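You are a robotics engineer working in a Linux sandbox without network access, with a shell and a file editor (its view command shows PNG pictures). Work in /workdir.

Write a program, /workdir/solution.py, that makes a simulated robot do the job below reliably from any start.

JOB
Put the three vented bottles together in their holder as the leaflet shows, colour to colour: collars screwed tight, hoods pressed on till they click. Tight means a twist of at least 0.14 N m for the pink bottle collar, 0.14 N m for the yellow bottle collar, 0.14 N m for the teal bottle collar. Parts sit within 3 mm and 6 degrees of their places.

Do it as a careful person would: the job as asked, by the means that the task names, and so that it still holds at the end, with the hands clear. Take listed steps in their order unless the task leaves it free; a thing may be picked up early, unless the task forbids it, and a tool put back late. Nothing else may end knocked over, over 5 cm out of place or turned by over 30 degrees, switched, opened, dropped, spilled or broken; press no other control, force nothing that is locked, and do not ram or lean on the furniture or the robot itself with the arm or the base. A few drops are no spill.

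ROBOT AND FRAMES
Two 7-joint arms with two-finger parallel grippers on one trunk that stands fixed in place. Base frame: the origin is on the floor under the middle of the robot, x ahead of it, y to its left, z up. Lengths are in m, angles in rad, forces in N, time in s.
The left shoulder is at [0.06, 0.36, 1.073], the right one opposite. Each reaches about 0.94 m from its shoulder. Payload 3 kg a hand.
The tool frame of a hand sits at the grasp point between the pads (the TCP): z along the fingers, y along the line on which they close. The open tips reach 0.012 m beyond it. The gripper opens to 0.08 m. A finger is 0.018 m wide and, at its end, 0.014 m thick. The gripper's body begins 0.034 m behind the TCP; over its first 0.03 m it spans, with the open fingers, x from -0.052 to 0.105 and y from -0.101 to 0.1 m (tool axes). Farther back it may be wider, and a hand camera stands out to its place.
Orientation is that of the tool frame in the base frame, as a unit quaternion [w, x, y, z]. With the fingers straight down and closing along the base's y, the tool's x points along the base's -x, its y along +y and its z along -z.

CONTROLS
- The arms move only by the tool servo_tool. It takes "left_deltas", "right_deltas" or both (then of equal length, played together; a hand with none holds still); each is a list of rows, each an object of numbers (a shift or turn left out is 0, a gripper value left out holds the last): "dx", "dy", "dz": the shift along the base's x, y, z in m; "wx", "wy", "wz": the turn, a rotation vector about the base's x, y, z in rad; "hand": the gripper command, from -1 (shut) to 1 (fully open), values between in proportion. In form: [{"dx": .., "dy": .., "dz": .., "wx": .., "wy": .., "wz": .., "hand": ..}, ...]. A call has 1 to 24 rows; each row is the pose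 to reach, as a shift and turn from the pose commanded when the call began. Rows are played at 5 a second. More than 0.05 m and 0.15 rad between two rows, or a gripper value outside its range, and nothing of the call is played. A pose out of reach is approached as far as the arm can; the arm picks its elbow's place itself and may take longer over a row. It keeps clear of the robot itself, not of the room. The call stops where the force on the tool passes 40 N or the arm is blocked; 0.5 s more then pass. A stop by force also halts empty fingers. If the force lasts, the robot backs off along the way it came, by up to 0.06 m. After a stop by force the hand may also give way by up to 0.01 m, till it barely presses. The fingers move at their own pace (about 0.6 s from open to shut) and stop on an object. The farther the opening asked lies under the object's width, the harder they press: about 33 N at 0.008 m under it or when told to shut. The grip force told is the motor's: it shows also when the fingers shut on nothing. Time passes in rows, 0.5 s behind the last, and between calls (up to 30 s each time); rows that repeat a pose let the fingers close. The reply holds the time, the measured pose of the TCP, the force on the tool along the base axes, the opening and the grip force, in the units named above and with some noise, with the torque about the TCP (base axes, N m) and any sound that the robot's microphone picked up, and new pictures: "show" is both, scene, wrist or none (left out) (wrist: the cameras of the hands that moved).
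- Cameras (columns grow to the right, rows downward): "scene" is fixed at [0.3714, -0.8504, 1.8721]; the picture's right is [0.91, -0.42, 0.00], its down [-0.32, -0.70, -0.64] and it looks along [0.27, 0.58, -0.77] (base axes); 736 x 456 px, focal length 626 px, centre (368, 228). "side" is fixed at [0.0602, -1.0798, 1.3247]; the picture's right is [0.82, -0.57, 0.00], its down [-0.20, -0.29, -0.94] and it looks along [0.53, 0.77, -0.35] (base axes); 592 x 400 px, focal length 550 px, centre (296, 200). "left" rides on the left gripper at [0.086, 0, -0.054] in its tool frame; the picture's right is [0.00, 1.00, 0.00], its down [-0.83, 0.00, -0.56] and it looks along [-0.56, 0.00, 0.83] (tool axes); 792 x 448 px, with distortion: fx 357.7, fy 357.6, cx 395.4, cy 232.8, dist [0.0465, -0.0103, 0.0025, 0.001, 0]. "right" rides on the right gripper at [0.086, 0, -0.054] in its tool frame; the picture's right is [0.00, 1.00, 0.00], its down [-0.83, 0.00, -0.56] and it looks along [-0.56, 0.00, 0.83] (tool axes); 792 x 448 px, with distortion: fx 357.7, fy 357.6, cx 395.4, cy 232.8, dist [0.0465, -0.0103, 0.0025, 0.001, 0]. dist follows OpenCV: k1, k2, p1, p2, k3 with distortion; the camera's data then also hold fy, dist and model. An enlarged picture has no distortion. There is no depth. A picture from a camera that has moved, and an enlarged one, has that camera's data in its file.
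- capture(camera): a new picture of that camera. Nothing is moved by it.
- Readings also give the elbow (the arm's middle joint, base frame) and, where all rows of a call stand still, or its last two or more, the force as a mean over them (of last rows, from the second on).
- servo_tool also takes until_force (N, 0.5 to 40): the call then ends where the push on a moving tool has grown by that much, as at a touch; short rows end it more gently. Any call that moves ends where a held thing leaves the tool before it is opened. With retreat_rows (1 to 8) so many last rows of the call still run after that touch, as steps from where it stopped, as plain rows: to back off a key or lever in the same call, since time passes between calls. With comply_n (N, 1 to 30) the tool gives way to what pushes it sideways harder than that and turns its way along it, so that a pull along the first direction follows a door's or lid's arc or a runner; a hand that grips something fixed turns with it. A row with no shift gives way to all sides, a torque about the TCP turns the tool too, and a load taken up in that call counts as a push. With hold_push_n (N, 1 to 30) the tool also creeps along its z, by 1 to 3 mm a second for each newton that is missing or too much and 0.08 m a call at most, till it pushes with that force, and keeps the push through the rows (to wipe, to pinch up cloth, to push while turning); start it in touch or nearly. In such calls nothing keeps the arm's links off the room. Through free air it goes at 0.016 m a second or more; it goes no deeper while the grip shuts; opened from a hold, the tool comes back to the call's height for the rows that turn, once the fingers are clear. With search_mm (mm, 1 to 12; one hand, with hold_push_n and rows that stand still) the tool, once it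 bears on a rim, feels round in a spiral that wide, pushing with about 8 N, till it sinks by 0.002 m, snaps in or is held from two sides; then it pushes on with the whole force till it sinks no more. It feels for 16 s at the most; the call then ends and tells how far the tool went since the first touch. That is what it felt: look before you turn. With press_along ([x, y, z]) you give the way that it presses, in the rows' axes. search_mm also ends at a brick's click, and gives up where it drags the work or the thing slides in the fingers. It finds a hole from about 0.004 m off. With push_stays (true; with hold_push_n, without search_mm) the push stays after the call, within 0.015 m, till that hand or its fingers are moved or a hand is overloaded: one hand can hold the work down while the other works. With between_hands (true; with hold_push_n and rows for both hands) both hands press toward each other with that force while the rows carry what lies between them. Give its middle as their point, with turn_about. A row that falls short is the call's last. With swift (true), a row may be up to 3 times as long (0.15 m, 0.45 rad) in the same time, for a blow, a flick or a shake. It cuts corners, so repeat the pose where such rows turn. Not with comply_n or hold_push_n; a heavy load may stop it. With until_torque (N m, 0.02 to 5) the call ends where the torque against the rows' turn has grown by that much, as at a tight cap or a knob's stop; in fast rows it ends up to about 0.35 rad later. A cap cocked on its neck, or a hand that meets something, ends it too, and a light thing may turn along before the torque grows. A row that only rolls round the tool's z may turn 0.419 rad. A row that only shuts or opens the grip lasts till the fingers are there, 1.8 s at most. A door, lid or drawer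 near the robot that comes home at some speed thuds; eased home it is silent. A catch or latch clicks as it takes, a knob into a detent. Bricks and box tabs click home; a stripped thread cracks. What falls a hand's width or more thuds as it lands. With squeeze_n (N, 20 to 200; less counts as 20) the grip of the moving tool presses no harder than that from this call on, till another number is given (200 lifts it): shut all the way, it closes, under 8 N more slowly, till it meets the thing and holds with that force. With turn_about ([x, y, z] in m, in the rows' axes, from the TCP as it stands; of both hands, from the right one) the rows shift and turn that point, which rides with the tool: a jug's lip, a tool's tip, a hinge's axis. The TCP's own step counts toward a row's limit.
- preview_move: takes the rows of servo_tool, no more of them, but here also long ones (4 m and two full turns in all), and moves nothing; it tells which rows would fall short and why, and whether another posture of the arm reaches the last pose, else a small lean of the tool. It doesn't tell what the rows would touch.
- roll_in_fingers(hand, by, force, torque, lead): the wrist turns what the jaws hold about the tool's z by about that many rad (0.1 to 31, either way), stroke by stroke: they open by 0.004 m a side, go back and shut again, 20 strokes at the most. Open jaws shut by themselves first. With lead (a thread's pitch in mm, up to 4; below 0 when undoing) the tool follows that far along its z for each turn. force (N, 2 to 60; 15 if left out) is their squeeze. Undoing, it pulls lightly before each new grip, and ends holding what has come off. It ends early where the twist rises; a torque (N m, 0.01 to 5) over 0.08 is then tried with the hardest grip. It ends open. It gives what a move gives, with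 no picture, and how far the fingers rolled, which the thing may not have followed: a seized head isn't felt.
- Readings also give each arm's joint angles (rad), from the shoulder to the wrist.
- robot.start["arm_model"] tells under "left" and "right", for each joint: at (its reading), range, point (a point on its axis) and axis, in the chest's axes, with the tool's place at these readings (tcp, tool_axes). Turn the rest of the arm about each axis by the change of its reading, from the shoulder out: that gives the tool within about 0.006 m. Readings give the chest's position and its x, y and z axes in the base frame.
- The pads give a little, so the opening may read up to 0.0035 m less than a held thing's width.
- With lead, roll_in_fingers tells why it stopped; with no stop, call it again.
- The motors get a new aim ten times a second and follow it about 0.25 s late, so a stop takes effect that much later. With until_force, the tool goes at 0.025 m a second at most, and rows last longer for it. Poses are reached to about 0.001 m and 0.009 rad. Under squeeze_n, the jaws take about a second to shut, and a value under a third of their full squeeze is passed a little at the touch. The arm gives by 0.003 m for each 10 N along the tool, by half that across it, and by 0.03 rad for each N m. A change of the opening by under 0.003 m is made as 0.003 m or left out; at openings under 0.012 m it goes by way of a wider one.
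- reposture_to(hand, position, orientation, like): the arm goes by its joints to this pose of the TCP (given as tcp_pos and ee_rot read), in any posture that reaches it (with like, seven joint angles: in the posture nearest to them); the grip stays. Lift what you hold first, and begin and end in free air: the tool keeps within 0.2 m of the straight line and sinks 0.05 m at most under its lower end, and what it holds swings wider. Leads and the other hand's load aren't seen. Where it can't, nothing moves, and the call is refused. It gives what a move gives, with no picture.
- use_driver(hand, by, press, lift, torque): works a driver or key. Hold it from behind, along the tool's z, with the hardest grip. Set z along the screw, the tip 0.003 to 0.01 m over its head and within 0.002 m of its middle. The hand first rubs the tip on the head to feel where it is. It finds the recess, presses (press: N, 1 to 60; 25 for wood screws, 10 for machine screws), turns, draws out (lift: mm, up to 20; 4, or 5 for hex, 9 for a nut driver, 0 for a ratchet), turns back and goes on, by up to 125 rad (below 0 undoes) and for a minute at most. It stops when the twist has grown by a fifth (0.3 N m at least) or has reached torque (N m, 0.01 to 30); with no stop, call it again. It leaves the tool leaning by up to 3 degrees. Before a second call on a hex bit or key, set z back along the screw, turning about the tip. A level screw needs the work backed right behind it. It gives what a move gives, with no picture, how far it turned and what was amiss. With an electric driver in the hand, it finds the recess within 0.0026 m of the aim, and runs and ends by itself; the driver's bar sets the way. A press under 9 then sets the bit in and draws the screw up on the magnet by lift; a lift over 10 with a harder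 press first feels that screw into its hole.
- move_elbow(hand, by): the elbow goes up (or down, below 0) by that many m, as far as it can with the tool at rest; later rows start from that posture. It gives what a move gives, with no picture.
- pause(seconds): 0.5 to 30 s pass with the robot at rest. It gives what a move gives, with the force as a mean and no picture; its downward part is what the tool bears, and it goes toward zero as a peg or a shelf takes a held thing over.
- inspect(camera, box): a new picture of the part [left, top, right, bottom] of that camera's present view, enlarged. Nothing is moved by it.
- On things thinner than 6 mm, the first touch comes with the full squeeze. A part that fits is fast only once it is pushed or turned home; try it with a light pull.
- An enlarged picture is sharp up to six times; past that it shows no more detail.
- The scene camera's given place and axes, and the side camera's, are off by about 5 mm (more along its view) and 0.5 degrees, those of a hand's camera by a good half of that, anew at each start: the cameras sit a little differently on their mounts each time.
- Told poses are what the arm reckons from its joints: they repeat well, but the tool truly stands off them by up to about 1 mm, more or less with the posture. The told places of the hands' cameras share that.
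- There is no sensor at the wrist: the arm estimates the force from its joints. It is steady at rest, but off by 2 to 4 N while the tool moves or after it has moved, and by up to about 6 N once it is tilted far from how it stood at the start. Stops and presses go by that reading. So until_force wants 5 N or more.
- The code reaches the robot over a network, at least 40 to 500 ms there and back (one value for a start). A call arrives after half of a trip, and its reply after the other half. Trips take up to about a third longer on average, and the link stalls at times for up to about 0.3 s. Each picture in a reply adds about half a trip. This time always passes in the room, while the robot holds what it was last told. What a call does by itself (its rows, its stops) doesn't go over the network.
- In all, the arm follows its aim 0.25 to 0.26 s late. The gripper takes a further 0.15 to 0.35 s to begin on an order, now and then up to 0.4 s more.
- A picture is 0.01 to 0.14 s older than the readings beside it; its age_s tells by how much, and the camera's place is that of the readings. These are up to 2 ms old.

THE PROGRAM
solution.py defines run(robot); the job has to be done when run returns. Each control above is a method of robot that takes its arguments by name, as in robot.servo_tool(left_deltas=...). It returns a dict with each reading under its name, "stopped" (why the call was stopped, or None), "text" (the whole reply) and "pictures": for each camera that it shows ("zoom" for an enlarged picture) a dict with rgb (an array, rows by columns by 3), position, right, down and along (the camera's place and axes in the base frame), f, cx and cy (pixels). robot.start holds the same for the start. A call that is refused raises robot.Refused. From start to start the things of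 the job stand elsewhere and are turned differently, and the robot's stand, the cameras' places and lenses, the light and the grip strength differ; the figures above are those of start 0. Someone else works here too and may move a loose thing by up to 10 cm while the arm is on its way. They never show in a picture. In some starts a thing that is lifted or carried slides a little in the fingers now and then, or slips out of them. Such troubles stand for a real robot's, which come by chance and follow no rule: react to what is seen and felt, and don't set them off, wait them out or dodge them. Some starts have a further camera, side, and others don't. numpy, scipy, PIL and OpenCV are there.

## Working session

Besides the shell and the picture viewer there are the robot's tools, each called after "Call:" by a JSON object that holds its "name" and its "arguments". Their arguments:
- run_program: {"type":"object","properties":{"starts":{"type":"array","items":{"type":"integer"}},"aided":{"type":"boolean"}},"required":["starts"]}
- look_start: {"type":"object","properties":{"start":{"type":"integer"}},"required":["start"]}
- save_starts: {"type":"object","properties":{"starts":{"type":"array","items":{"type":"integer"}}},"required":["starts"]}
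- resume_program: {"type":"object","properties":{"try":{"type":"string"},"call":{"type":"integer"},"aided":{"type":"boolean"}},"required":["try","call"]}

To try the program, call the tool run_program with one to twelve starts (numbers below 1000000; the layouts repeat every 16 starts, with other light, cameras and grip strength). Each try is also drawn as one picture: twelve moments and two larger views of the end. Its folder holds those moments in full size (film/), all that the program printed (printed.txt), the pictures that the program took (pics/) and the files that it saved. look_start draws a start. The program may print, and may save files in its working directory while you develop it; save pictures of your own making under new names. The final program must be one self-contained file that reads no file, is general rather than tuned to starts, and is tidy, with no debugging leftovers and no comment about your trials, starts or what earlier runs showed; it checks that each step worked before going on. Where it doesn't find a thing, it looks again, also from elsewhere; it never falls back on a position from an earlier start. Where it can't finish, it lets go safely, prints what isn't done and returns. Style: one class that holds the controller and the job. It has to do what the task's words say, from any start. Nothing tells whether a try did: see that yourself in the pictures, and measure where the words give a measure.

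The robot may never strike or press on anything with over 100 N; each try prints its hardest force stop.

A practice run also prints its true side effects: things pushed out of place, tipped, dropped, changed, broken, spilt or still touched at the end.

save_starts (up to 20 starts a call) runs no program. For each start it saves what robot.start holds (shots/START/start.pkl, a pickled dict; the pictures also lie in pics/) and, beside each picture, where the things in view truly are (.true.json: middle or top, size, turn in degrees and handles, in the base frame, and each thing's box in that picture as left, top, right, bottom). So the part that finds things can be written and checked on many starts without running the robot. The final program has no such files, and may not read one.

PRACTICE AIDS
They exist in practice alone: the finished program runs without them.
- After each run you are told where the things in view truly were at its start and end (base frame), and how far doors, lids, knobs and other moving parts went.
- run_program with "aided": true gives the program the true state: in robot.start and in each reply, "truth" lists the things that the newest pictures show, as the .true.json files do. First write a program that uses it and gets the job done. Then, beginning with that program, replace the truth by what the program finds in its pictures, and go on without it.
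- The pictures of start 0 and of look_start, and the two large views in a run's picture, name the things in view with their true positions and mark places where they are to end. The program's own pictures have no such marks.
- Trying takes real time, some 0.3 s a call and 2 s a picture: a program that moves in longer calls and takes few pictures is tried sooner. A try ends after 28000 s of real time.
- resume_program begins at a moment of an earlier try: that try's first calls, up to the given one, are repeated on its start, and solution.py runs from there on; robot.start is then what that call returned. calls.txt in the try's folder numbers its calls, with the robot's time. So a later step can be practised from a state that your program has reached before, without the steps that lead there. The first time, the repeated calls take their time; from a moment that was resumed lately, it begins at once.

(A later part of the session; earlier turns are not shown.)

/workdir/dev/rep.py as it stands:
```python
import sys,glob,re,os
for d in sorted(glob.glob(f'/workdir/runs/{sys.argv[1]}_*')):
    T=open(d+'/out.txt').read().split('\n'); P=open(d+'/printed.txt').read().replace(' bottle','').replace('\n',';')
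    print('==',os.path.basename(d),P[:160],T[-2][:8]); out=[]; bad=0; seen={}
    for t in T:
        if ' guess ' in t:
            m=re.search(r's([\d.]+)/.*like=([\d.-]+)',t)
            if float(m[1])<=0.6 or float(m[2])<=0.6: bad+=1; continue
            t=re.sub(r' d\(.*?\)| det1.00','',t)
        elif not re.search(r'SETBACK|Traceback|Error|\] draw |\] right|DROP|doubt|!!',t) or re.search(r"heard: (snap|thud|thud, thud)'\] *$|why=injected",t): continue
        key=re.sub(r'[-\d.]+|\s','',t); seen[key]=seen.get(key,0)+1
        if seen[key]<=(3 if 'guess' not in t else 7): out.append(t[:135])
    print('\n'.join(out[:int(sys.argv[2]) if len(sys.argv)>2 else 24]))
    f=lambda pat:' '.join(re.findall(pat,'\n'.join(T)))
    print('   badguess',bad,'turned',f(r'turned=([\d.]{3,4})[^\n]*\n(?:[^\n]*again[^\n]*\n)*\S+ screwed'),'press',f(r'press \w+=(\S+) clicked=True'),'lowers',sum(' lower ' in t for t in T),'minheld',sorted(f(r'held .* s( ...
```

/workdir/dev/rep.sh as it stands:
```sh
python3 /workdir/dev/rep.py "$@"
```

Call:
{"name": "run_program", "arguments": {"starts": [54,55,56,58,60,61,62,64], "aided": true}}

```text
start 54: the program ran to its end; ended at 454 s after 293 calls; force stops 0; side effects: none; picture: runs/039_start54/film.png
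truly, at the start (base frame, m): bamboo bottle holder middle [0.677, 0.007, 0.758], turned -90.0 degrees; pink vented bottle middle [0.646, 0.247, 0.787], turned -90.0 degrees; blue vent tube middle [0.561, -0.218, 0.78], turned -90.0 degrees; latex teat middle [0.561, -0.293, 0.761], turned -90.0 degrees; yellow vented bottle middle [0.731, 0.247, 0.787], turned -90.0 degrees; blue vent tube middle [0.646, -0.218, 0.78], turned -90.0 degrees; latex teat middle [0.646, -0.293, 0.761], turned -90.0 degrees; teal vented bottle middle [0.561, 0.247, 0.787], turned -90.0 degrees; blue vent tube middle [0.731, -0.218, 0.78], turned -90.0 degrees; latex teat middle [0.731, -0.293, 0.761], turned -90.0 degrees; pink bottle collar middle [0.731, -0.371, 0.755], turned -135.0 degrees; pink bottle hood middle [0.731, 0.34, 0.762], turned -135.0 degrees; yellow bottle collar middle [0.561, -0.371, 0.755], turned -135.0 degrees; yellow bottle hood middle [0.646, 0.34, 0.762], turned -135.0 degrees; teal bottle collar middle [0.646, -0.371, 0.755], turned -135.0 degrees; teal bottle hood middle [0.561, 0.34, 0.762], turned -135.0 degrees
truly, at the end (base frame, m): bamboo bottle holder middle [0.677, 0.007, 0.758], turned -90.0 degrees; pink vented bottle middle [0.69, 0.096, 0.791], turned -151.0 degrees; blue vent tube middle [0.561, -0.218, 0.78], turned -90.0 degrees; latex teat middle [0.561, -0.293, 0.761], turned -90.0 degrees; yellow vented bottle middle [0.689, 0.007, 0.791], turned -101.0 degrees; blue vent tube middle [0.646, -0.218, 0.78], turned -90.0 degrees; latex teat middle [0.646, -0.293, 0.761], turned -90.0 degrees; teal vented bottle middle [0.688, -0.083, 0.791], turned 171.0 degrees; blue vent tube middle [0.731, -0.218, 0.78], turned -90.0 degrees;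 latex teat middle [0.731, -0.293, 0.761], turned -90.0 degrees; pink bottle collar middle [0.731, -0.371, 0.755], turned -135.0 degrees; pink bottle hood middle [0.731, 0.34, 0.762], turned -135.0 degrees; yellow bottle collar middle [0.561, -0.371, 0.755], turned -135.0 degrees; yellow bottle hood middle [0.634, 0.359, 0.762], turned -130.0 degrees; teal bottle collar middle [0.646, -0.371, 0.755], turned -135.0 degrees; teal bottle hood middle [0.56, 0.343, 0.762], turned -136.0 degrees
pink bottle: not done: vent, teat, collar, hood
yellow bottle: not done: vent, teat, collar, hood
teal bottle: not done: vent, teat, collar, hood

start 55: the program ran to its end; ended at 249 s after 172 calls; force stops 0; side effects: none; picture: runs/039_start55/film.png
truly, at the start (base frame, m): bamboo bottle holder middle [0.641, 0.043, 0.758], turned -90.0 degrees; pink vented bottle middle [0.61, 0.283, 0.787], turned -90.0 degrees; blue vent tube middle [0.525, -0.183, 0.78], turned -90.0 degrees; latex teat middle [0.525, -0.258, 0.761], turned -90.0 degrees; yellow vented bottle middle [0.695, 0.283, 0.787], turned -90.0 degrees; blue vent tube middle [0.61, -0.183, 0.78], turned -90.0 degrees; latex teat middle [0.61, -0.258, 0.761], turned -90.0 degrees; teal vented bottle middle [0.525, 0.282, 0.787], turned -90.0 degrees; blue vent tube middle [0.695, -0.183, 0.78], turned -90.0 degrees; latex teat middle [0.695, -0.258, 0.761], turned -90.0 degrees; pink bottle collar middle [0.695, -0.336, 0.755], turned -135.0 degrees; pink bottle hood middle [0.695, 0.376, 0.762], turned -135.0 degrees; yellow bottle collar middle [0.525, -0.336, 0.755], turned -135.0 degrees; yellow bottle hood middle [0.61, 0.376, 0.762], turned -135.0 degrees; teal bottle collar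 middle [0.61, -0.336, 0.755], turned -135.0 degrees; teal bottle hood middle [0.525, 0.375, 0.762], turned -135.0 degrees
truly, at the end (base frame, m): bamboo bottle holder middle [0.641, 0.043, 0.758], turned -90.0 degrees; pink vented bottle middle [0.652, 0.133, 0.791], turned -141.0 degrees; blue vent tube middle [0.525, -0.183, 0.78], turned -90.0 degrees; latex teat middle [0.525, -0.258, 0.761], turned -90.0 degrees; yellow vented bottle middle [0.652, 0.043, 0.791], turned -87.0 degrees; blue vent tube middle [0.61, -0.183, 0.78], turned -90.0 degrees; latex teat middle [0.61, -0.258, 0.761], turned -90.0 degrees; teal vented bottle middle [0.652, -0.047, 0.791], turned -92.0 degrees; blue vent tube middle [0.695, -0.183, 0.78], turned -90.0 degrees; latex teat middle [0.695, -0.258, 0.761], turned -90.0 degrees; pink bottle collar middle [0.695, -0.336, 0.755], turned -135.0 degrees; pink bottle hood middle [0.695, 0.376, 0.762], turned -135.0 degrees; yellow bottle collar middle [0.525, -0.336, 0.755], turned -135.0 degrees; yellow bottle hood middle [0.61, 0.376, 0.762], turned -135.0 degrees; teal bottle collar middle [0.61, -0.336, 0.755], turned -135.0 degrees; teal bottle hood middle [0.525, 0.376, 0.762], turned -135.0 degrees
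pink bottle: not done: vent, teat, collar, hood
yellow bottle: not done: vent, teat, collar, hood
teal bottle: not done: vent, teat, collar, hood

start 56: the program ran to its end; ended at 321 s after 204 calls; force stops 0; side effects: none; picture: runs/039_start56/film.png
truly, at the start (base frame, m): bamboo bottle holder middle [0.747, 0.144, 0.758], turned -88.0 degrees; pink vented bottle middle [0.716, 0.389, 0.787], turned -90.0 degrees; blue vent tube middle [0.631, -0.077, 0.78], turned -90.0 degrees; latex teat middle [0.631, -0.152, 0.761], turned -90.0 degrees; yellow vented bottle middle [0.801, 0.389, 0.787], turned -90.0 degrees; blue vent tube middle [0.716, -0.077, 0.78], turned -90.0 degrees; latex teat middle [0.716, -0.152, 0.761], turned -90.0 degrees; teal vented bottle middle [0.631, 0.389, 0.787], turned -90.0 degrees; blue vent tube middle [0.801, -0.077, 0.78], turned -90.0 degrees; latex teat middle [0.801, -0.152, 0.761], turned -90.0 degrees; pink bottle collar middle [0.801, -0.23, 0.755], turned -135.0 degrees; pink bottle hood middle [0.801, 0.482, 0.762], turned -135.0 degrees; yellow bottle collar middle [0.631, -0.23, 0.755], turned -135.0 degrees; yellow bottle hood middle [0.716, 0.482, 0.762], turned -135.0 degrees; teal bottle collar middle [0.716, -0.23, 0.755], turned -135.0 degrees; teal bottle hood middle [0.631, 0.482, 0.762], turned -135.0 degrees
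truly, at the end (base frame, m): bamboo bottle holder middle [0.747, 0.144, 0.758], turned -88.0 degrees; pink vented bottle middle [0.756, 0.234, 0.791], turned -146.0 degrees; blue vent tube middle [0.631, -0.077, 0.78], turned -90.0 degrees; latex teat middle [0.631, -0.152, 0.761], turned -90.0 degrees; yellow vented bottle middle [0.758, 0.144, 0.791], turned -118.0 degrees; blue vent tube middle [0.716, -0.077, 0.78], turned -90.0 degrees; latex teat middle [0.716, -0.152, 0.761], turned -90.0 degrees; teal vented bottle middle [0.761, 0.054, 0.791], turned -93.0 degrees; blue vent tube middle [0.801, -0.077, 0.78], turned -90.0 degrees; latex teat middle [0.801, -0.152, 0.761], turned -90.0 degrees; pink bottle collar middle [0.801, -0.23, 0.755], turned -135.0 degrees; pink bottle hood middle [0.801, 0.482, 0.762], turned -135.0 degrees; yellow bottle collar middle [0.631, -0.23, 0.755], turned -135.0 degrees; yellow bottle hood middle [0.716, 0.482, 0.762], turned -135.0 degrees; teal bottle collar middle [0.716, -0.23, 0.755], turned -135.0 degrees; teal bottle hood middle [0.631, 0.482, 0.762], turned -135.0 degrees
pink bottle: not done: vent, teat, collar, hood
yellow bottle: not done: vent, teat, collar, hood
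teal bottle: not done: vent, teat, collar, hood

start 58: the program ran to its end; ended at 479 s after 280 calls; force stops 0; side effects: none; picture: runs/039_start58/film.png
truly, at the start (base frame, m): bamboo bottle holder middle [0.782, -0.028, 0.758], turned -90.0 degrees; pink vented bottle middle [0.755, 0.209, 0.787], turned -93.0 degrees; blue vent tube middle [0.667, -0.254, 0.78], turned -90.0 degrees; latex teat middle [0.667, -0.329, 0.761], turned -90.0 degrees; yellow vented bottle middle [0.84, 0.205, 0.787], turned -93.0 degrees; blue vent tube middle [0.752, -0.254, 0.78], turned -90.0 degrees; latex teat middle [0.752, -0.329, 0.761], turned -90.0 degrees; teal vented bottle middle [0.67, 0.214, 0.787], turned -93.0 degrees; blue vent tube middle [0.837, -0.254, 0.78], turned -90.0 degrees; latex teat middle [0.837, -0.329, 0.761], turned -90.0 degrees; pink bottle collar middle [0.837, -0.407, 0.755], turned -135.0 degrees; pink bottle hood middle [0.844, 0.298, 0.762], turned -138.0 degrees; yellow bottle collar middle [0.667, -0.407, 0.755], turned -135.0 degrees; yellow bottle hood middle [0.76, 0.302, 0.762], turned -138.0 degrees; teal bottle collar middle [0.752, -0.407, 0.755], turned -135.0 degrees; teal bottle hood middle [0.675, 0.307, 0.762], turned -138.0 degrees
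truly, at the end (base frame, m): bamboo bottle holder middle [0.786, -0.029, 0.758], turned -91.0 degrees; pink vented bottle middle [0.799, 0.061, 0.791], turned -150.0 degrees; blue vent tube middle [0.667, -0.254, 0.78], turned -90.0 degrees; latex teat middle [0.667, -0.329, 0.761], turned -90.0 degrees; yellow vented bottle middle [0.899, 0.104, 0.766], turned -150.0 degrees; blue vent tube middle [0.752, -0.254, 0.78], turned -90.0 degrees; latex teat middle [0.752, -0.329, 0.761], turned -90.0 degrees; teal vented bottle middle [0.797, -0.118, 0.791], turned -154.0 degrees; blue vent tube middle [0.837, -0.254, 0.78], turned -90.0 degrees; latex teat middle [0.837, -0.329, 0.761], turned -90.0 degrees; pink bottle collar middle [0.837, -0.407, 0.755], turned -135.0 degrees; pink bottle hood middle [0.844, 0.298, 0.762], turned -138.0 degrees; yellow bottle collar middle [0.667, -0.407, 0.755], turned -135.0 degrees; yellow bottle hood middle [0.759, 0.302, 0.762], turned -138.0 degrees; teal bottle collar middle [0.752, -0.407, 0.755], turned -135.0 degrees; teal bottle hood middle [0.675, 0.307, 0.762], turned -138.0 degrees
pink bottle: not done: vent, teat, collar, hood
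yellow bottle: not done: bottle, vent, teat, collar, hood
teal bottle: not done: vent, teat, collar, hood

start 60: the program ran to its end; ended at 397 s after 236 calls; force stops 0; side effects: none; picture: runs/039_start60/film.png
truly, at the start (base frame, m): bamboo bottle holder middle [0.711, 0.042, 0.758], turned -90.0 degrees; pink vented bottle middle [0.681, 0.282, 0.787], turned -90.0 degrees; blue vent tube middle [0.596, -0.183, 0.78], turned -90.0 degrees; latex teat middle [0.596, -0.258, 0.761], turned -90.0 degrees; yellow vented bottle middle [0.766, 0.282, 0.787], turned -90.0 degrees; blue vent tube middle [0.681, -0.183, 0.78], turned -90.0 degrees; latex teat middle [0.681, -0.258, 0.761], turned -90.0 degrees; teal vented bottle middle [0.596, 0.282, 0.787], turned -90.0 degrees; blue vent tube middle [0.766, -0.183, 0.78], turned -90.0 degrees; latex teat middle [0.766, -0.258, 0.761], turned -90.0 degrees; pink bottle collar middle [0.766, -0.336, 0.755], turned -135.0 degrees; pink bottle hood middle [0.766, 0.375, 0.762], turned -135.0 degrees; yellow bottle collar middle [0.596, -0.336, 0.755], turned -135.0 degrees; yellow bottle hood middle [0.681, 0.375, 0.762], turned -135.0 degrees; teal bottle collar middle [0.681, -0.336, 0.755], turned -135.0 degrees; teal bottle hood middle [0.596, 0.375, 0.762], turned -135.0 degrees
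truly, at the end (base frame, m): bamboo bottle holder middle [0.711, 0.042, 0.758], turned -90.0 degrees; pink vented bottle middle [0.723, 0.133, 0.791], turned -88.0 degrees; blue vent tube middle [0.596, -0.183, 0.78], turned -90.0 degrees; latex teat middle [0.596, -0.258, 0.761], turned -90.0 degrees; yellow vented bottle middle [0.875, 0.197, 0.765], turned 14.0 degrees; blue vent tube middle [0.681, -0.183, 0.78], turned -90.0 degrees; latex teat middle [0.681, -0.258, 0.761], turned -90.0 degrees; teal vented bottle middle [0.722, -0.047, 0.791], turned 83.0 degrees; blue vent tube middle [0.766, -0.183, 0.78], turned -90.0 degrees; latex teat middle [0.766, -0.258, 0.761], turned -90.0 degrees; pink bottle collar middle [0.766, -0.336, 0.755], turned -135.0 degrees; pink bottle hood middle [0.767, 0.377, 0.762], turned -135.0 degrees; yellow bottle collar middle [0.596, -0.336, 0.755], turned -135.0 degrees; yellow bottle hood middle [0.68, 0.39, 0.762], turned -139.0 degrees; teal bottle collar middle [0.681, -0.336, 0.755], turned -135.0 degrees; teal bottle hood middle [0.596, 0.375, 0.762], turned -135.0 degrees
pink bottle: not done: vent, teat, collar, hood
yellow bottle: not done: bottle, vent, teat, collar, hood
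teal bottle: not done: vent, teat, collar, hood

start 61: the program ran to its end; ended at 284 s after 198 calls; force stops 0; side effects: none; picture: runs/039_start61/film.png
truly, at the start (base frame, m): bamboo bottle holder middle [0.747, 0.078, 0.758], turned -90.0 degrees; pink vented bottle middle [0.716, 0.318, 0.787], turned -90.0 degrees; blue vent tube middle [0.631, -0.148, 0.78], turned -90.0 degrees; latex teat middle [0.631, -0.223, 0.761], turned -90.0 degrees; yellow vented bottle middle [0.801, 0.318, 0.787], turned -90.0 degrees; blue vent tube middle [0.716, -0.148, 0.78], turned -90.0 degrees; latex teat middle [0.716, -0.223, 0.761], turned -90.0 degrees; teal vented bottle middle [0.631, 0.318, 0.787], turned -90.0 degrees; blue vent tube middle [0.801, -0.148, 0.78], turned -90.0 degrees; latex teat middle [0.801, -0.223, 0.761], turned -90.0 degrees; pink bottle collar middle [0.801, -0.301, 0.755], turned -135.0 degrees; pink bottle hood middle [0.801, 0.411, 0.762], turned -135.0 degrees; yellow bottle collar middle [0.631, -0.301, 0.755], turned -135.0 degrees; yellow bottle hood middle [0.716, 0.411, 0.762], turned -135.0 degrees; teal bottle collar middle [0.716, -0.301, 0.755], turned -135.0 degrees; teal bottle hood middle [0.631, 0.411, 0.762], turned -135.0 degrees
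truly, at the end (base frame, m): bamboo bottle holder middle [0.747, 0.078, 0.758], turned -90.0 degrees; pink vented bottle middle [0.758, 0.168, 0.791], turned -19.0 degrees; blue vent tube middle [0.631, -0.148, 0.78], turned -90.0 degrees; latex teat middle [0.631, -0.223, 0.761], turned -90.0 degrees; yellow vented bottle middle [0.758, 0.078, 0.791], turned -95.0 degrees; blue vent tube middle [0.716, -0.148, 0.78], turned -90.0 degrees; latex teat middle [0.716, -0.223, 0.761], turned -90.0 degrees; teal vented bottle middle [0.758, -0.013, 0.791], turned 95.0 degrees; blue vent tube middle [0.801, -0.148, 0.78], turned -90.0 degrees; latex teat middle [0.801, -0.223, 0.761], turned -90.0 degrees; pink bottle collar middle [0.801, -0.301, 0.755], turned -135.0 degrees; pink bottle hood middle [0.801, 0.411, 0.762], turned -135.0 degrees; yellow bottle collar middle [0.631, -0.301, 0.755], turned -135.0 degrees; yellow bottle hood middle [0.716, 0.411, 0.762], turned -135.0 degrees; teal bottle collar middle [0.716, -0.301, 0.755], turned -135.0 degrees; teal bottle hood middle [0.631, 0.411, 0.762], turned -135.0 degrees
pink bottle: not done: vent, teat, collar, hood
yellow bottle: not done: vent, teat, collar, hood
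teal bottle: not done: vent, teat, collar, hood

start 62: the program ran to its end; ended at 509 s after 262 calls; force stops 0; side effects: none; picture: runs/039_start62/film.png
truly, at the start (base frame, m): bamboo bottle holder middle [0.747, 0.007, 0.758], turned -90.0 degrees; pink vented bottle middle [0.716, 0.247, 0.787], turned -90.0 degrees; blue vent tube middle [0.631, -0.218, 0.78], turned -90.0 degrees; latex teat middle [0.631, -0.293, 0.761], turned -90.0 degrees; yellow vented bottle middle [0.801, 0.247, 0.787], turned -90.0 degrees; blue vent tube middle [0.716, -0.218, 0.78], turned -90.0 degrees; latex teat middle [0.716, -0.293, 0.761], turned -90.0 degrees; teal vented bottle middle [0.631, 0.247, 0.787], turned -90.0 degrees; blue vent tube middle [0.801, -0.218, 0.78], turned -90.0 degrees; latex teat middle [0.801, -0.293, 0.761], turned -90.0 degrees; pink bottle collar middle [0.801, -0.371, 0.755], turned -135.0 degrees; pink bottle hood middle [0.801, 0.34, 0.762], turned -135.0 degrees; yellow bottle collar middle [0.631, -0.371, 0.755], turned -135.0 degrees; yellow bottle hood middle [0.716, 0.34, 0.762], turned -135.0 degrees; teal bottle collar middle [0.716, -0.371, 0.755], turned -135.0 degrees; teal bottle hood middle [0.631, 0.34, 0.762], turned -135.0 degrees
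truly, at the end (base frame, m): bamboo bottle holder middle [0.747, 0.007, 0.758], turned -90.0 degrees; pink vented bottle middle [0.758, 0.098, 0.791], turned -90.0 degrees; blue vent tube middle [0.631, -0.218, 0.78], turned -90.0 degrees; latex teat middle [0.631, -0.293, 0.761], turned -90.0 degrees; yellow vented bottle middle [0.758, 0.007, 0.791], turned 167.0 degrees; blue vent tube middle [0.716, -0.218, 0.78], turned -90.0 degrees; latex teat middle [0.716, -0.293, 0.761], turned -90.0 degrees; teal vented bottle middle [0.728, 0.17, 0.765], turned 90.0 degrees; blue vent tube middle [0.801, -0.218, 0.78], turned -90.0 degrees; latex teat middle [0.801, -0.293, 0.761], turned -90.0 degrees; pink bottle collar middle [0.801, -0.371, 0.755], turned -135.0 degrees; pink bottle hood middle [0.803, 0.342, 0.762], turned -134.0 degrees; yellow bottle collar middle [0.631, -0.371, 0.755], turned -135.0 degrees; yellow bottle hood middle [0.703, 0.363, 0.762], turned -136.0 degrees; teal bottle collar middle [0.716, -0.371, 0.755], turned -135.0 degrees; teal bottle hood middle [0.631, 0.34, 0.762], turned -135.0 degrees
pink bottle: not done: vent, teat, collar, hood
yellow bottle: not done: vent, teat, collar, hood
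teal bottle: not done: bottle, vent, teat, collar, hood

start 64: the program ran to its end; ended at 436 s after 276 calls; force stops 0; side effects: wj feeder2 on the floor; picture: runs/039_start64/film.png
truly, at the start (base frame, m): bamboo bottle holder middle [0.782, 0.043, 0.758], turned -90.0 degrees; pink vented bottle middle [0.752, 0.283, 0.787], turned -90.0 degrees; blue vent tube middle [0.677, -0.192, 0.78], turned -87.0 degrees; latex teat middle [0.682, -0.267, 0.761], turned -87.0 degrees; yellow vented bottle middle [0.837, 0.283, 0.787], turned -90.0 degrees; blue vent tube middle [0.762, -0.187, 0.78], turned -87.0 degrees; latex teat middle [0.767, -0.262, 0.761], turned -87.0 degrees; teal vented bottle middle [0.667, 0.283, 0.787], turned -90.0 degrees; blue vent tube middle [0.847, -0.182, 0.78], turned -87.0 degrees; latex teat middle [0.851, -0.257, 0.761], turned -87.0 degrees; pink bottle collar middle [0.856, -0.335, 0.755], turned -132.0 degrees; pink bottle hood middle [0.837, 0.376, 0.762], turned -135.0 degrees; yellow bottle collar middle [0.686, -0.345, 0.755], turned -132.0 degrees; yellow bottle hood middle [0.752, 0.376, 0.762], turned -135.0 degrees; teal bottle collar middle [0.771, -0.34, 0.755], turned -132.0 degrees; teal bottle hood middle [0.667, 0.376, 0.762], turned -135.0 degrees
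truly, at the end (base frame, m): bamboo bottle holder middle [0.782, 0.043, 0.758], turned -90.0 degrees; pink vented bottle middle [0.793, 0.132, 0.791], turned -29.0 degrees; blue vent tube middle [0.677, -0.192, 0.78], turned -87.0 degrees; latex teat middle [0.682, -0.267, 0.761], turned -87.0 degrees; yellow vented bottle middle [0.793, 0.043, 0.791], turned -97.0 degrees; blue vent tube middle [0.762, -0.187, 0.78], turned -87.0 degrees; latex teat middle [0.767, -0.262, 0.761], turned -87.0 degrees; teal vented bottle middle [0.516, -0.169, 0.026], turned 165.0 degrees; blue vent tube middle [0.847, -0.182, 0.78], turned -87.0 degrees; latex teat middle [0.851, -0.257, 0.761], turned -87.0 degrees; pink bottle collar middle [0.856, -0.335, 0.755], turned -132.0 degrees; pink bottle hood middle [0.837, 0.376, 0.762], turned -135.0 degrees; yellow bottle collar middle [0.686, -0.345, 0.755], turned -132.0 degrees; yellow bottle hood middle [0.752, 0.376, 0.762], turned -135.0 degrees; teal bottle collar middle [0.771, -0.34, 0.755], turned -132.0 degrees; teal bottle hood middle [0.667, 0.376, 0.762], turned -135.0 degrees
pink bottle: not done: vent, teat, collar, hood
yellow bottle: not done: vent, teat, collar, hood
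teal bottle: not done: bottle, vent, teat, collar, hood
```

```bash
cd /workdir/dev; ./rep.sh 039 40 | grep -v -E "^== |badguess|guess lean0.0|^$" | cut -c1-120; grep -h leaflet ../runs/039_*/out.txt | cut -c1-80
```

```text
[84] DROP pink row 3 of 7
[97] guess lean1.564 s0.77/1.00 err(-0.1 0.0 2.1) tt90 at=[0.6775 0.2369 0.7708] like=1.3135
[116] DROP teal row 3 of 12
[155] guess lean1.573 s0.82/1.00 err(-0.1 0.4 1.3) tt90 at=[0.5775 0.2314 0.7713] like=1.4029
[172] DROP yellow row 4 of 10
[185] guess lean1.804 s0.84/1.00 err(0.3 0.2 1.6) tt104 at=[0.7382 0.1773 0.7855] like=1.4355
[185] right yellow bottle left c11.9 yaw-1.57 tilt0.00 h0.020 d0.004 -> 90 yaw-0.52 tilt-0.23 z0.769
[204] !! left [0.7135, 0.1662, 0.9347] 0.048 [] stopped in row 6 (left hand): the held thing left the tool; the commande
[204] SETBACK why=stopped in row 6 (left hand): the held thing left the tool; the commanded pose is now the 
[213] guess lean1.779 s0.93/1.00 err(0.5 0.6 1.1) tt102 at=[0.7529 0.1818 0.784 ] like=1.5099
[213] right yellow bottle left c11.1 yaw-1.17 tilt0.09 h0.040 d0.004 -> 90 yaw-0.52 tilt-0.12 z0.769
[244] guess lean1.577 s0.97/1.00 err(0.1 0.9 0.1) tt90 at=[ 0.6061 -0.0029  0.7663] like=1.5675
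[244] right yellow bottle right c1.4 yaw2.61 tilt-0.79 h0.058 d0.004 -> 0 yaw0.44 tilt0.79 z0.801
[277] SETBACK why=the arm fell short
[321] right pink bottle left c1.6 yaw-1.77 tilt0.35 h0.058 d0.004 -> 0 yaw-3.72 tilt-1.22 z0.799
[327] SETBACK why=it is out of reach that way
[327] right pink bottle left c1.7 yaw-1.77 tilt0.35 h0.058 d0.004 -> 0 yaw-3.32 tilt-1.22 z0.799
[388] right teal bottle left c1.7 yaw-1.56 tilt0.35 h0.058 d0.004 -> 0 yaw-3.32 tilt-1.22 z0.799
[83] DROP yellow row 1 of 10
[116] DROP teal row 1 of 12
[210] DROP pink row 5 of 7
[96] DROP yellow row 4 of 10
[110] guess lean1.767 s0.84/1.00 err(-0.9 -0.3 -0.4) tt101 at=[0.8345 0.327  0.7809] like=1.3634
[130] DROP teal row 1 of 12
[202] DROP pink row 5 of 7
[241] right yellow bottle left c8.8 yaw-1.42 tilt0.35 h0.080 d0.016 -> 0 yaw-3.59 tilt-1.42 z0.822
[247] SETBACK why=it is out of reach that way
[247] right yellow bottle left c9.0 yaw-1.42 tilt0.35 h0.080 d0.016 -> 0 yaw-3.19 tilt-1.42 z0.822
[87] DROP pink row 5 of 7
[141] DROP yellow row 3 of 9
[167] guess lean1.562 s0.65/0.94 err(-1.0 -1.2 0.8) tt90 at=[0.8765 0.14   0.7665] like=1.1868
[192] DROP teal row 4 of 12
[210] guess lean1.570 s0.63/1.00 err(-0.4 0.7 -0.2) tt90 at=[0.6901 0.0947 0.7658] like=1.1964
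[210] SETBACK why=no hand gets at it
[220] guess lean1.563 s0.97/1.00 err(-0.2 -0.8 -0.3) tt90 at=[0.8772 0.1404 0.7653] like=1.5735
[220] SETBACK why=no hand gets at it
[228] guess lean1.565 s0.95/1.00 err(-0.3 -0.8 -0.3) tt90 at=[0.8772 0.1404 0.7654] like=1.5469
[228] SETBACK why=no hand gets at it
[236] guess lean1.565 s0.96/1.00 err(-0.2 -0.6 -0.4) tt90 at=[0.8772 0.1406 0.7654] like=1.5558
[245] guess lean1.566 s0.95/1.00 err(0.1 -0.8 -0.5) tt90 at=[0.8776 0.1404 0.7653] like=1.5469
[303] right teal bottle right c6.3 yaw1.56 tilt0.35 h0.080 d0.004 -> 0 yaw3.53 tilt-1.22 z0.821
[312] SETBACK why=it is out of reach that way
[312] right teal bottle right c6.5 yaw1.56 tilt0.35 h0.080 d0.004 -> 0 yaw3.13 tilt-1.22 z0.821
[321] SETBACK why=stopped in row 9 (right hand): the force on the tool changed by as much as was asked; the 
[335] right teal bottle left c3.0 yaw-1.59 tilt-0.61 h0.080 d0.004 -> 0 yaw-0.45 tilt0.96 z0.822
[403] !! right [0.6958, -0.0344, 0.9345] 0.0125 [] stopped in row 5 (right hand): the held thing left the tool; the comm
[403] SETBACK why=stopped in row 5 (right hand): the held thing left the tool; the commanded pose is now the
[412] right teal bottle right c1.9 yaw1.90 tilt0.17 h0.058 d0.004 -> 0 yaw3.13 tilt-1.40 z0.799
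[92] DROP pink row 2 of 7
[124] DROP yellow row 3 of 10
[138] guess lean1.568 s0.96/0.80 err(0.2 0.1 -0.5) tt90 at=[0.8649 0.2389 0.7643] like=1.2966
[180] DROP teal row 3 of 12
[223] guess lean1.565 s0.94/1.00 err(-0.7 -0.4 0.0) tt90 at=[0.6684 0.3402 0.7688] like=1.5386
[223] SETBACK why=no hand gets at it
[232] guess lean1.570 s0.93/1.00 err(-0.2 0.1 -0.7) tt90 at=[0.8643 0.2388 0.7643] like=1.4264
[232] SETBACK why=no hand gets at it
[240] guess lean1.570 s0.93/1.00 err(-0.1 -0.0 -0.8) tt90 at=[0.8644 0.2387 0.7642] like=1.4264
[240] SETBACK why=no hand gets at it
[248] guess lean1.570 s0.91/1.00 err(-0.2 -0.1 -0.7) tt90 at=[0.8643 0.2386 0.7643] like=1.4201
[257] guess lean1.571 s0.92/1.00 err(-0.3 0.2 -1.0) tt90 at=[0.8642 0.2388 0.764 ] like=1.4246
[315] right teal bottle left c4.6 yaw-3.20 tilt0.09 h0.058 d0.004 -> 0 yaw-3.70 tilt-1.48 z0.798
[323] SETBACK why=it is out of reach that way
[323] right teal bottle left c4.8 yaw-3.20 tilt0.09 h0.058 d0.004 -> 0 yaw-3.30 tilt-1.48 z0.798
[83] DROP yellow row 3 of 10
[132] DROP pink row 4 of 7
[145] guess lean0.476 s0.66/1.00 err(0.8 0.8 -1.4) tt27 at=[0.735  0.2575 0.7494] like=1.2579
[162] DROP teal row 2 of 12
[194] guess lean1.578 s0.84/0.78 err(-0.4 -0.3 -1.9) tt90 at=[0.5615 0.2637 0.7644] like=1.1412
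[218] right teal bottle left c1.2 yaw-1.62 tilt-0.79 h0.058 d0.004 -> 0 yaw-0.47 tilt0.79 z0.801
[98] DROP pink row 1 of 7
[162] DROP yellow row 2 of 10
[178] guess lean1.566 s0.95/0.99 err(-0.0 1.1 -0.1) tt90 at=[0.7471 0.2124 0.7687] like=1.4267
[202] DROP teal row 3 of 12
[229] guess lean1.585 s0.70/1.00 err(0.3 1.7 -2.7) tt90 at=[0.6853 0.1706 0.7629] like=1.0758
[229] right yellow bottle left c2.1 yaw-0.53 tilt0.17 h0.080 d0.004 -> 0 yaw-3.66 tilt-1.39 z0.821
[238] SETBACK why=it is out of reach that way
[238] right yellow bottle left c2.2 yaw-0.53 tilt0.17 h0.080 d0.004 -> 0 yaw-3.26 tilt-1.39 z0.821
[243] SETBACK why=it is not where it was
[254] guess lean1.593 s0.96/1.00 err(0.8 -0.2 -0.1) tt90 at=[0.807  0.2596 0.7699] like=1.5583
[254] right yellow bottle left c11.6 yaw-0.88 tilt0.00 h0.020 d0.004 -> 90 yaw-0.46 tilt-0.02 z0.769
[292] guess lean1.575 s0.95/1.00 err(0.3 0.5 -0.1) tt90 at=[ 0.6681 -0.0152  0.765 ] like=1.5508
[300] SETBACK why=it is out of reach that way
[300] right yellow bottle right c1.4 yaw-0.45 tilt0.52 h0.058 d0.004 -> 0 yaw3.58 tilt-1.05 z0.800
[388] SETBACK why=no hand gets at it
[404] guess lean1.562 s0.77/1.00 err(-0.1 0.4 0.5) tt90 at=[0.685  0.17   0.7651] like=1.2884
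[404] SETBACK why=no hand gets at it
[415] SETBACK why=no hand gets at it
[80] DROP pink row 3 of 7
[92] guess lean0.725 s0.77/1.00 err(-0.3 -0.7 1.2) tt40 at=[0.7689 0.2298 0.758 ] like=1.3702
[110] DROP yellow row 3 of 10
[161] DROP teal row 3 of 12
[356] right pink bottle left c0.8 yaw-1.54 tilt0.00 h0.058 d0.004 -> 0 yaw-0.44 tilt0.72 z0.801
[68] leaflet back=[0.1749 0.0209 0.    ] yaw=-0.0274 s=0.7105
[63] leaflet back=[ 0.1725 -0.0009  0.    ] yaw=-0.0133 s=0.7882
[77] leaflet back=[0.1769 0.0258 0.    ] yaw=-0.0057 s=0.652
[66] leaflet back=[0.1744 0.0158 0.    ] yaw=-0.0537 s=0.7429
[74] leaflet back=[0.1787 0.0441 0.    ] yaw=-0.1088 s=0.5247
[67] leaflet back=[ 0.1737 -0.0125  0.    ] yaw=0.0448 s=0.7106
[73] leaflet back=[ 0.1686 -0.0036  0.    ] yaw=0.0208 s=0.7964
[60] leaflet back=[ 0.1783 -0.0056  0.    ] yaw=0.0169 s=0.6748
```

```bash
cd /workdir/dev; ls -la; wc -l head.py vconst.py motion.py vision.py survey.py plan.py skills.py; cat build.sh; cat final.py; ls ../runs | tail -20
```

```text
total 88272
drwxr-xr-x 4 agent agent     4096 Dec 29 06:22 .
drwxr-xr-x 8 agent agent     4096 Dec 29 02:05 ..
-rw-r--r-- 1 agent agent     6779 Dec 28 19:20 aid.py
-rw-r--r-- 1 agent agent     1923 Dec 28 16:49 base.py
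-rwxr-xr-x 1 agent agent      512 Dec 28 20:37 build.sh
-rw-r--r-- 1 agent agent     1028 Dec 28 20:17 colstat.py
-rw-r--r-- 1 agent agent     3113 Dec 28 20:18 colstat2.py
-rw-r--r-- 1 agent agent    92731 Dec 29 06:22 core.py
-rw-r--r-- 1 agent agent     1362 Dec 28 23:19 drops.py
-rw-r--r-- 1 agent agent      159 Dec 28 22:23 ed.py
-rw-r--r-- 1 agent agent     2186 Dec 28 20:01 exp1.py
-rw-r--r-- 1 agent agent      833 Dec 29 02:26 final.py
-rw-r--r-- 1 agent agent     5108 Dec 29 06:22 head.py
-rw-r--r-- 1 agent agent 25275127 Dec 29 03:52 held0.pkl
-rw-r--r-- 1 agent agent 25963551 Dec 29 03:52 held1.pkl
-rw-r--r-- 1 agent agent 25291737 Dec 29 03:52 held2.pkl
-rw-r--r-- 1 agent agent 13395915 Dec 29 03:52 held3.pkl
-rw-r--r-- 1 agent agent     4822 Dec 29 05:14 log.py
-rw-r--r-- 1 agent agent      615 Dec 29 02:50 mk_held.py
-rw-r--r-- 1 agent agent     1551 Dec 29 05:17 mkresume.py
-rw-r--r-- 1 agent agent     8743 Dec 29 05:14 motion.py
-rw-r--r-- 1 agent agent     1101 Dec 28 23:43 movers.py
-rw-r--r-- 1 agent agent      793 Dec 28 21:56 moves.py
-rw-r--r-- 1 agent agent     2143 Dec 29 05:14 off.py
drwxr-xr-x 2 agent agent     4096 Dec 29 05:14 old
-rw-r--r-- 1 agent agent    18385 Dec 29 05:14 plan.py
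-rw-r--r-- 1 agent agent     1180 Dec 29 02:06 rep.py
-rwxr-xr-x 1 agent agent       33 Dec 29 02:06 rep.sh
-rw-r--r-- 1 agent agent      506 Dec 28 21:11 show.py
-rw-r--r-- 1 agent agent    20784 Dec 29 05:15 skills.py
-rw-r--r-- 1 agent agent    18733 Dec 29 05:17 survey.py
-rw-r--r-- 1 agent agent     2557 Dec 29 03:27 t_aim.py
-rw-r--r-- 1 agent agent     1236 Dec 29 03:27 t_any.py
-rw-r--r-- 1 agent agent     1831 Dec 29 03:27 t_cal.py
-rw-r--r-- 1 agent agent      783 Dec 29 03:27 t_chan.py
-rw-r--r-- 1 agent agent     1503 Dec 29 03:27 t_cone.py
-rw-r--r-- 1 agent agent      742 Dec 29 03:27 t_d.py
-rw-r--r-- 1 agent agent      716 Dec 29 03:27 t_draw.py
-rw-r--r-- 1 agent agent     1009 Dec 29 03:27 t_draw2.py
-rw-r--r-- 1 agent agent     1171 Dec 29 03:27 t_draw3.py
-rw-r--r-- 1 agent agent     2125 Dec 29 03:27 t_find.py
-rw-r--r-- 1 agent agent     2317 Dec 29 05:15 t_fix.py
-rw-r--r-- 1 agent agent      525 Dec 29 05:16 t_fix2.py
-rw-r--r-- 1 agent agent      469 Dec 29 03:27 t_h.py
-rw-r--r-- 1 agent agent      764 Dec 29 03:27 t_h2.py
-rw-r--r-- 1 agent agent      529 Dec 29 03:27 t_h3.py
-rw-r--r-- 1 agent agent     1137 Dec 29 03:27 t_h4.py
-rw-r--r-- 1 agent agent     1143 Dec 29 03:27 t_held.py
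-rw-r--r-- 1 agent agent     2776 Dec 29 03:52 t_held2.py
-rw-r--r-- 1 agent agent      987 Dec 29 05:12 t_leaf.py
-rw-r--r-- 1 agent agent     1676 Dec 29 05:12 t_leaf2.py
-rw-r--r-- 1 agent agent     1009 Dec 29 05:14 t_leaf3.py
-rw-r--r-- 1 agent agent     1691 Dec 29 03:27 t_plan.py
-rw-r--r-- 1 agent agent      695 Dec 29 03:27 t_prof.py
-rw-r--r-- 1 agent agent     3224 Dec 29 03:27 t_prof2.py
-rw-r--r-- 1 agent agent     1404 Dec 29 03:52 t_rim.py
-rw-r--r-- 1 agent agent     1391 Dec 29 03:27 t_seat.py
-rw-r--r-- 1 agent agent      806 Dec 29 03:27 t_slides.py
-rw-r--r-- 1 agent agent      846 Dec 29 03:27 t_v.py
-rw-r--r-- 1 agent agent     1655 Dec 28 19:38 util.py
drwxr-xr-x 2 agent agent     4096 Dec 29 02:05 v1
-rw-r--r-- 1 agent agent     2069 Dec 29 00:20 vconst.py
-rw-r--r-- 1 agent agent    18909 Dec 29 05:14 vision.py
-rw-r--r-- 1 agent agent     1337 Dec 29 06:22 x_bottle.py
-rw-r--r-- 1 agent agent     1354 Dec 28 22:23 x_draw.py
-rw-r--r-- 1 agent agent     2166 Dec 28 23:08 x_drop.py
-rw-r--r-- 1 agent agent      373 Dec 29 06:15 x_hood.py
-rw-r--r-- 1 agent agent     1161 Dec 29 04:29 x_inject.py
-rw-r--r-- 1 agent agent      972 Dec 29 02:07 x_prev.py
-rw-r--r-- 1 agent agent      917 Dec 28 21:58 x_probe.py
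-rw-r--r-- 1 agent agent      124 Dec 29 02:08 x_save.py
-rw-r--r-- 1 agent agent     1028 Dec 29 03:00 x_search.py
   97 head.py
   32 vconst.py
  175 motion.py
  322 vision.py
  340 survey.py
  290 plan.py
  392 skills.py
 1648 total
#!/bin/bash
# build.sh [extra.py]  -> dev build with logging
cd /workdir/dev
python3 - "$@" <<'PY'
import sys
s=open('head.py').read().replace('\n\nclass Setback','\n'+open('vconst.py').read()+'\nclass Setback')
for p in ('motion','vision','survey','plan','skills'): s+=open(p+'.py').read()
open('core.py','w').write(s)
s+=open('log.py').read()
for p in sys.argv[1:]: s+=open(p).read()
open('../solution.py','w').write(s)
PY
python3 -m pyflakes ../solution.py 2>/dev/null || python3 -m py_compile ../solution.py
"""final.py: core.py without the note() calls + plain run() -> /workdir/solution.py"""
import ast, subprocess
subprocess.run(['./build.sh'], cwd='/workdir/dev', check=True)
src = open('/workdir/dev/core.py').read()
lines = src.split('\n')
drop = set()
for node in ast.walk(ast.parse(src)):
    if isinstance(node, ast.Expr) and isinstance(node.value, ast.Call) and getattr(node.value.func, 'attr', '') == 'note':
        drop |= set(range(node.lineno - 1, node.end_lineno))
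out = '\n'.join(l for i, l in enumerate(lines) if i not in drop).rstrip('\n')
out += '\n\n\ndef run(robot):\n    BottleJob(robot).run()\n'
assert 'self.note(' not in out
compile(out, 'solution.py', 'exec')
open('/workdir/solution.py', 'w').write(out)
print(len(out.split('\n')), 'lines; long:', [i + 1 for i, l in enumerate(out.split('\n')) if len(l) > 120])
032_start47
033_start41
034_start41
035_start48
035_start49
035_start50
035_start51
035_start52
035_start53
036_start50
037_start53
038_start50
039_start54
039_start55
039_start56
039_start58
039_start60
039_start61
039_start62
039_start64
```

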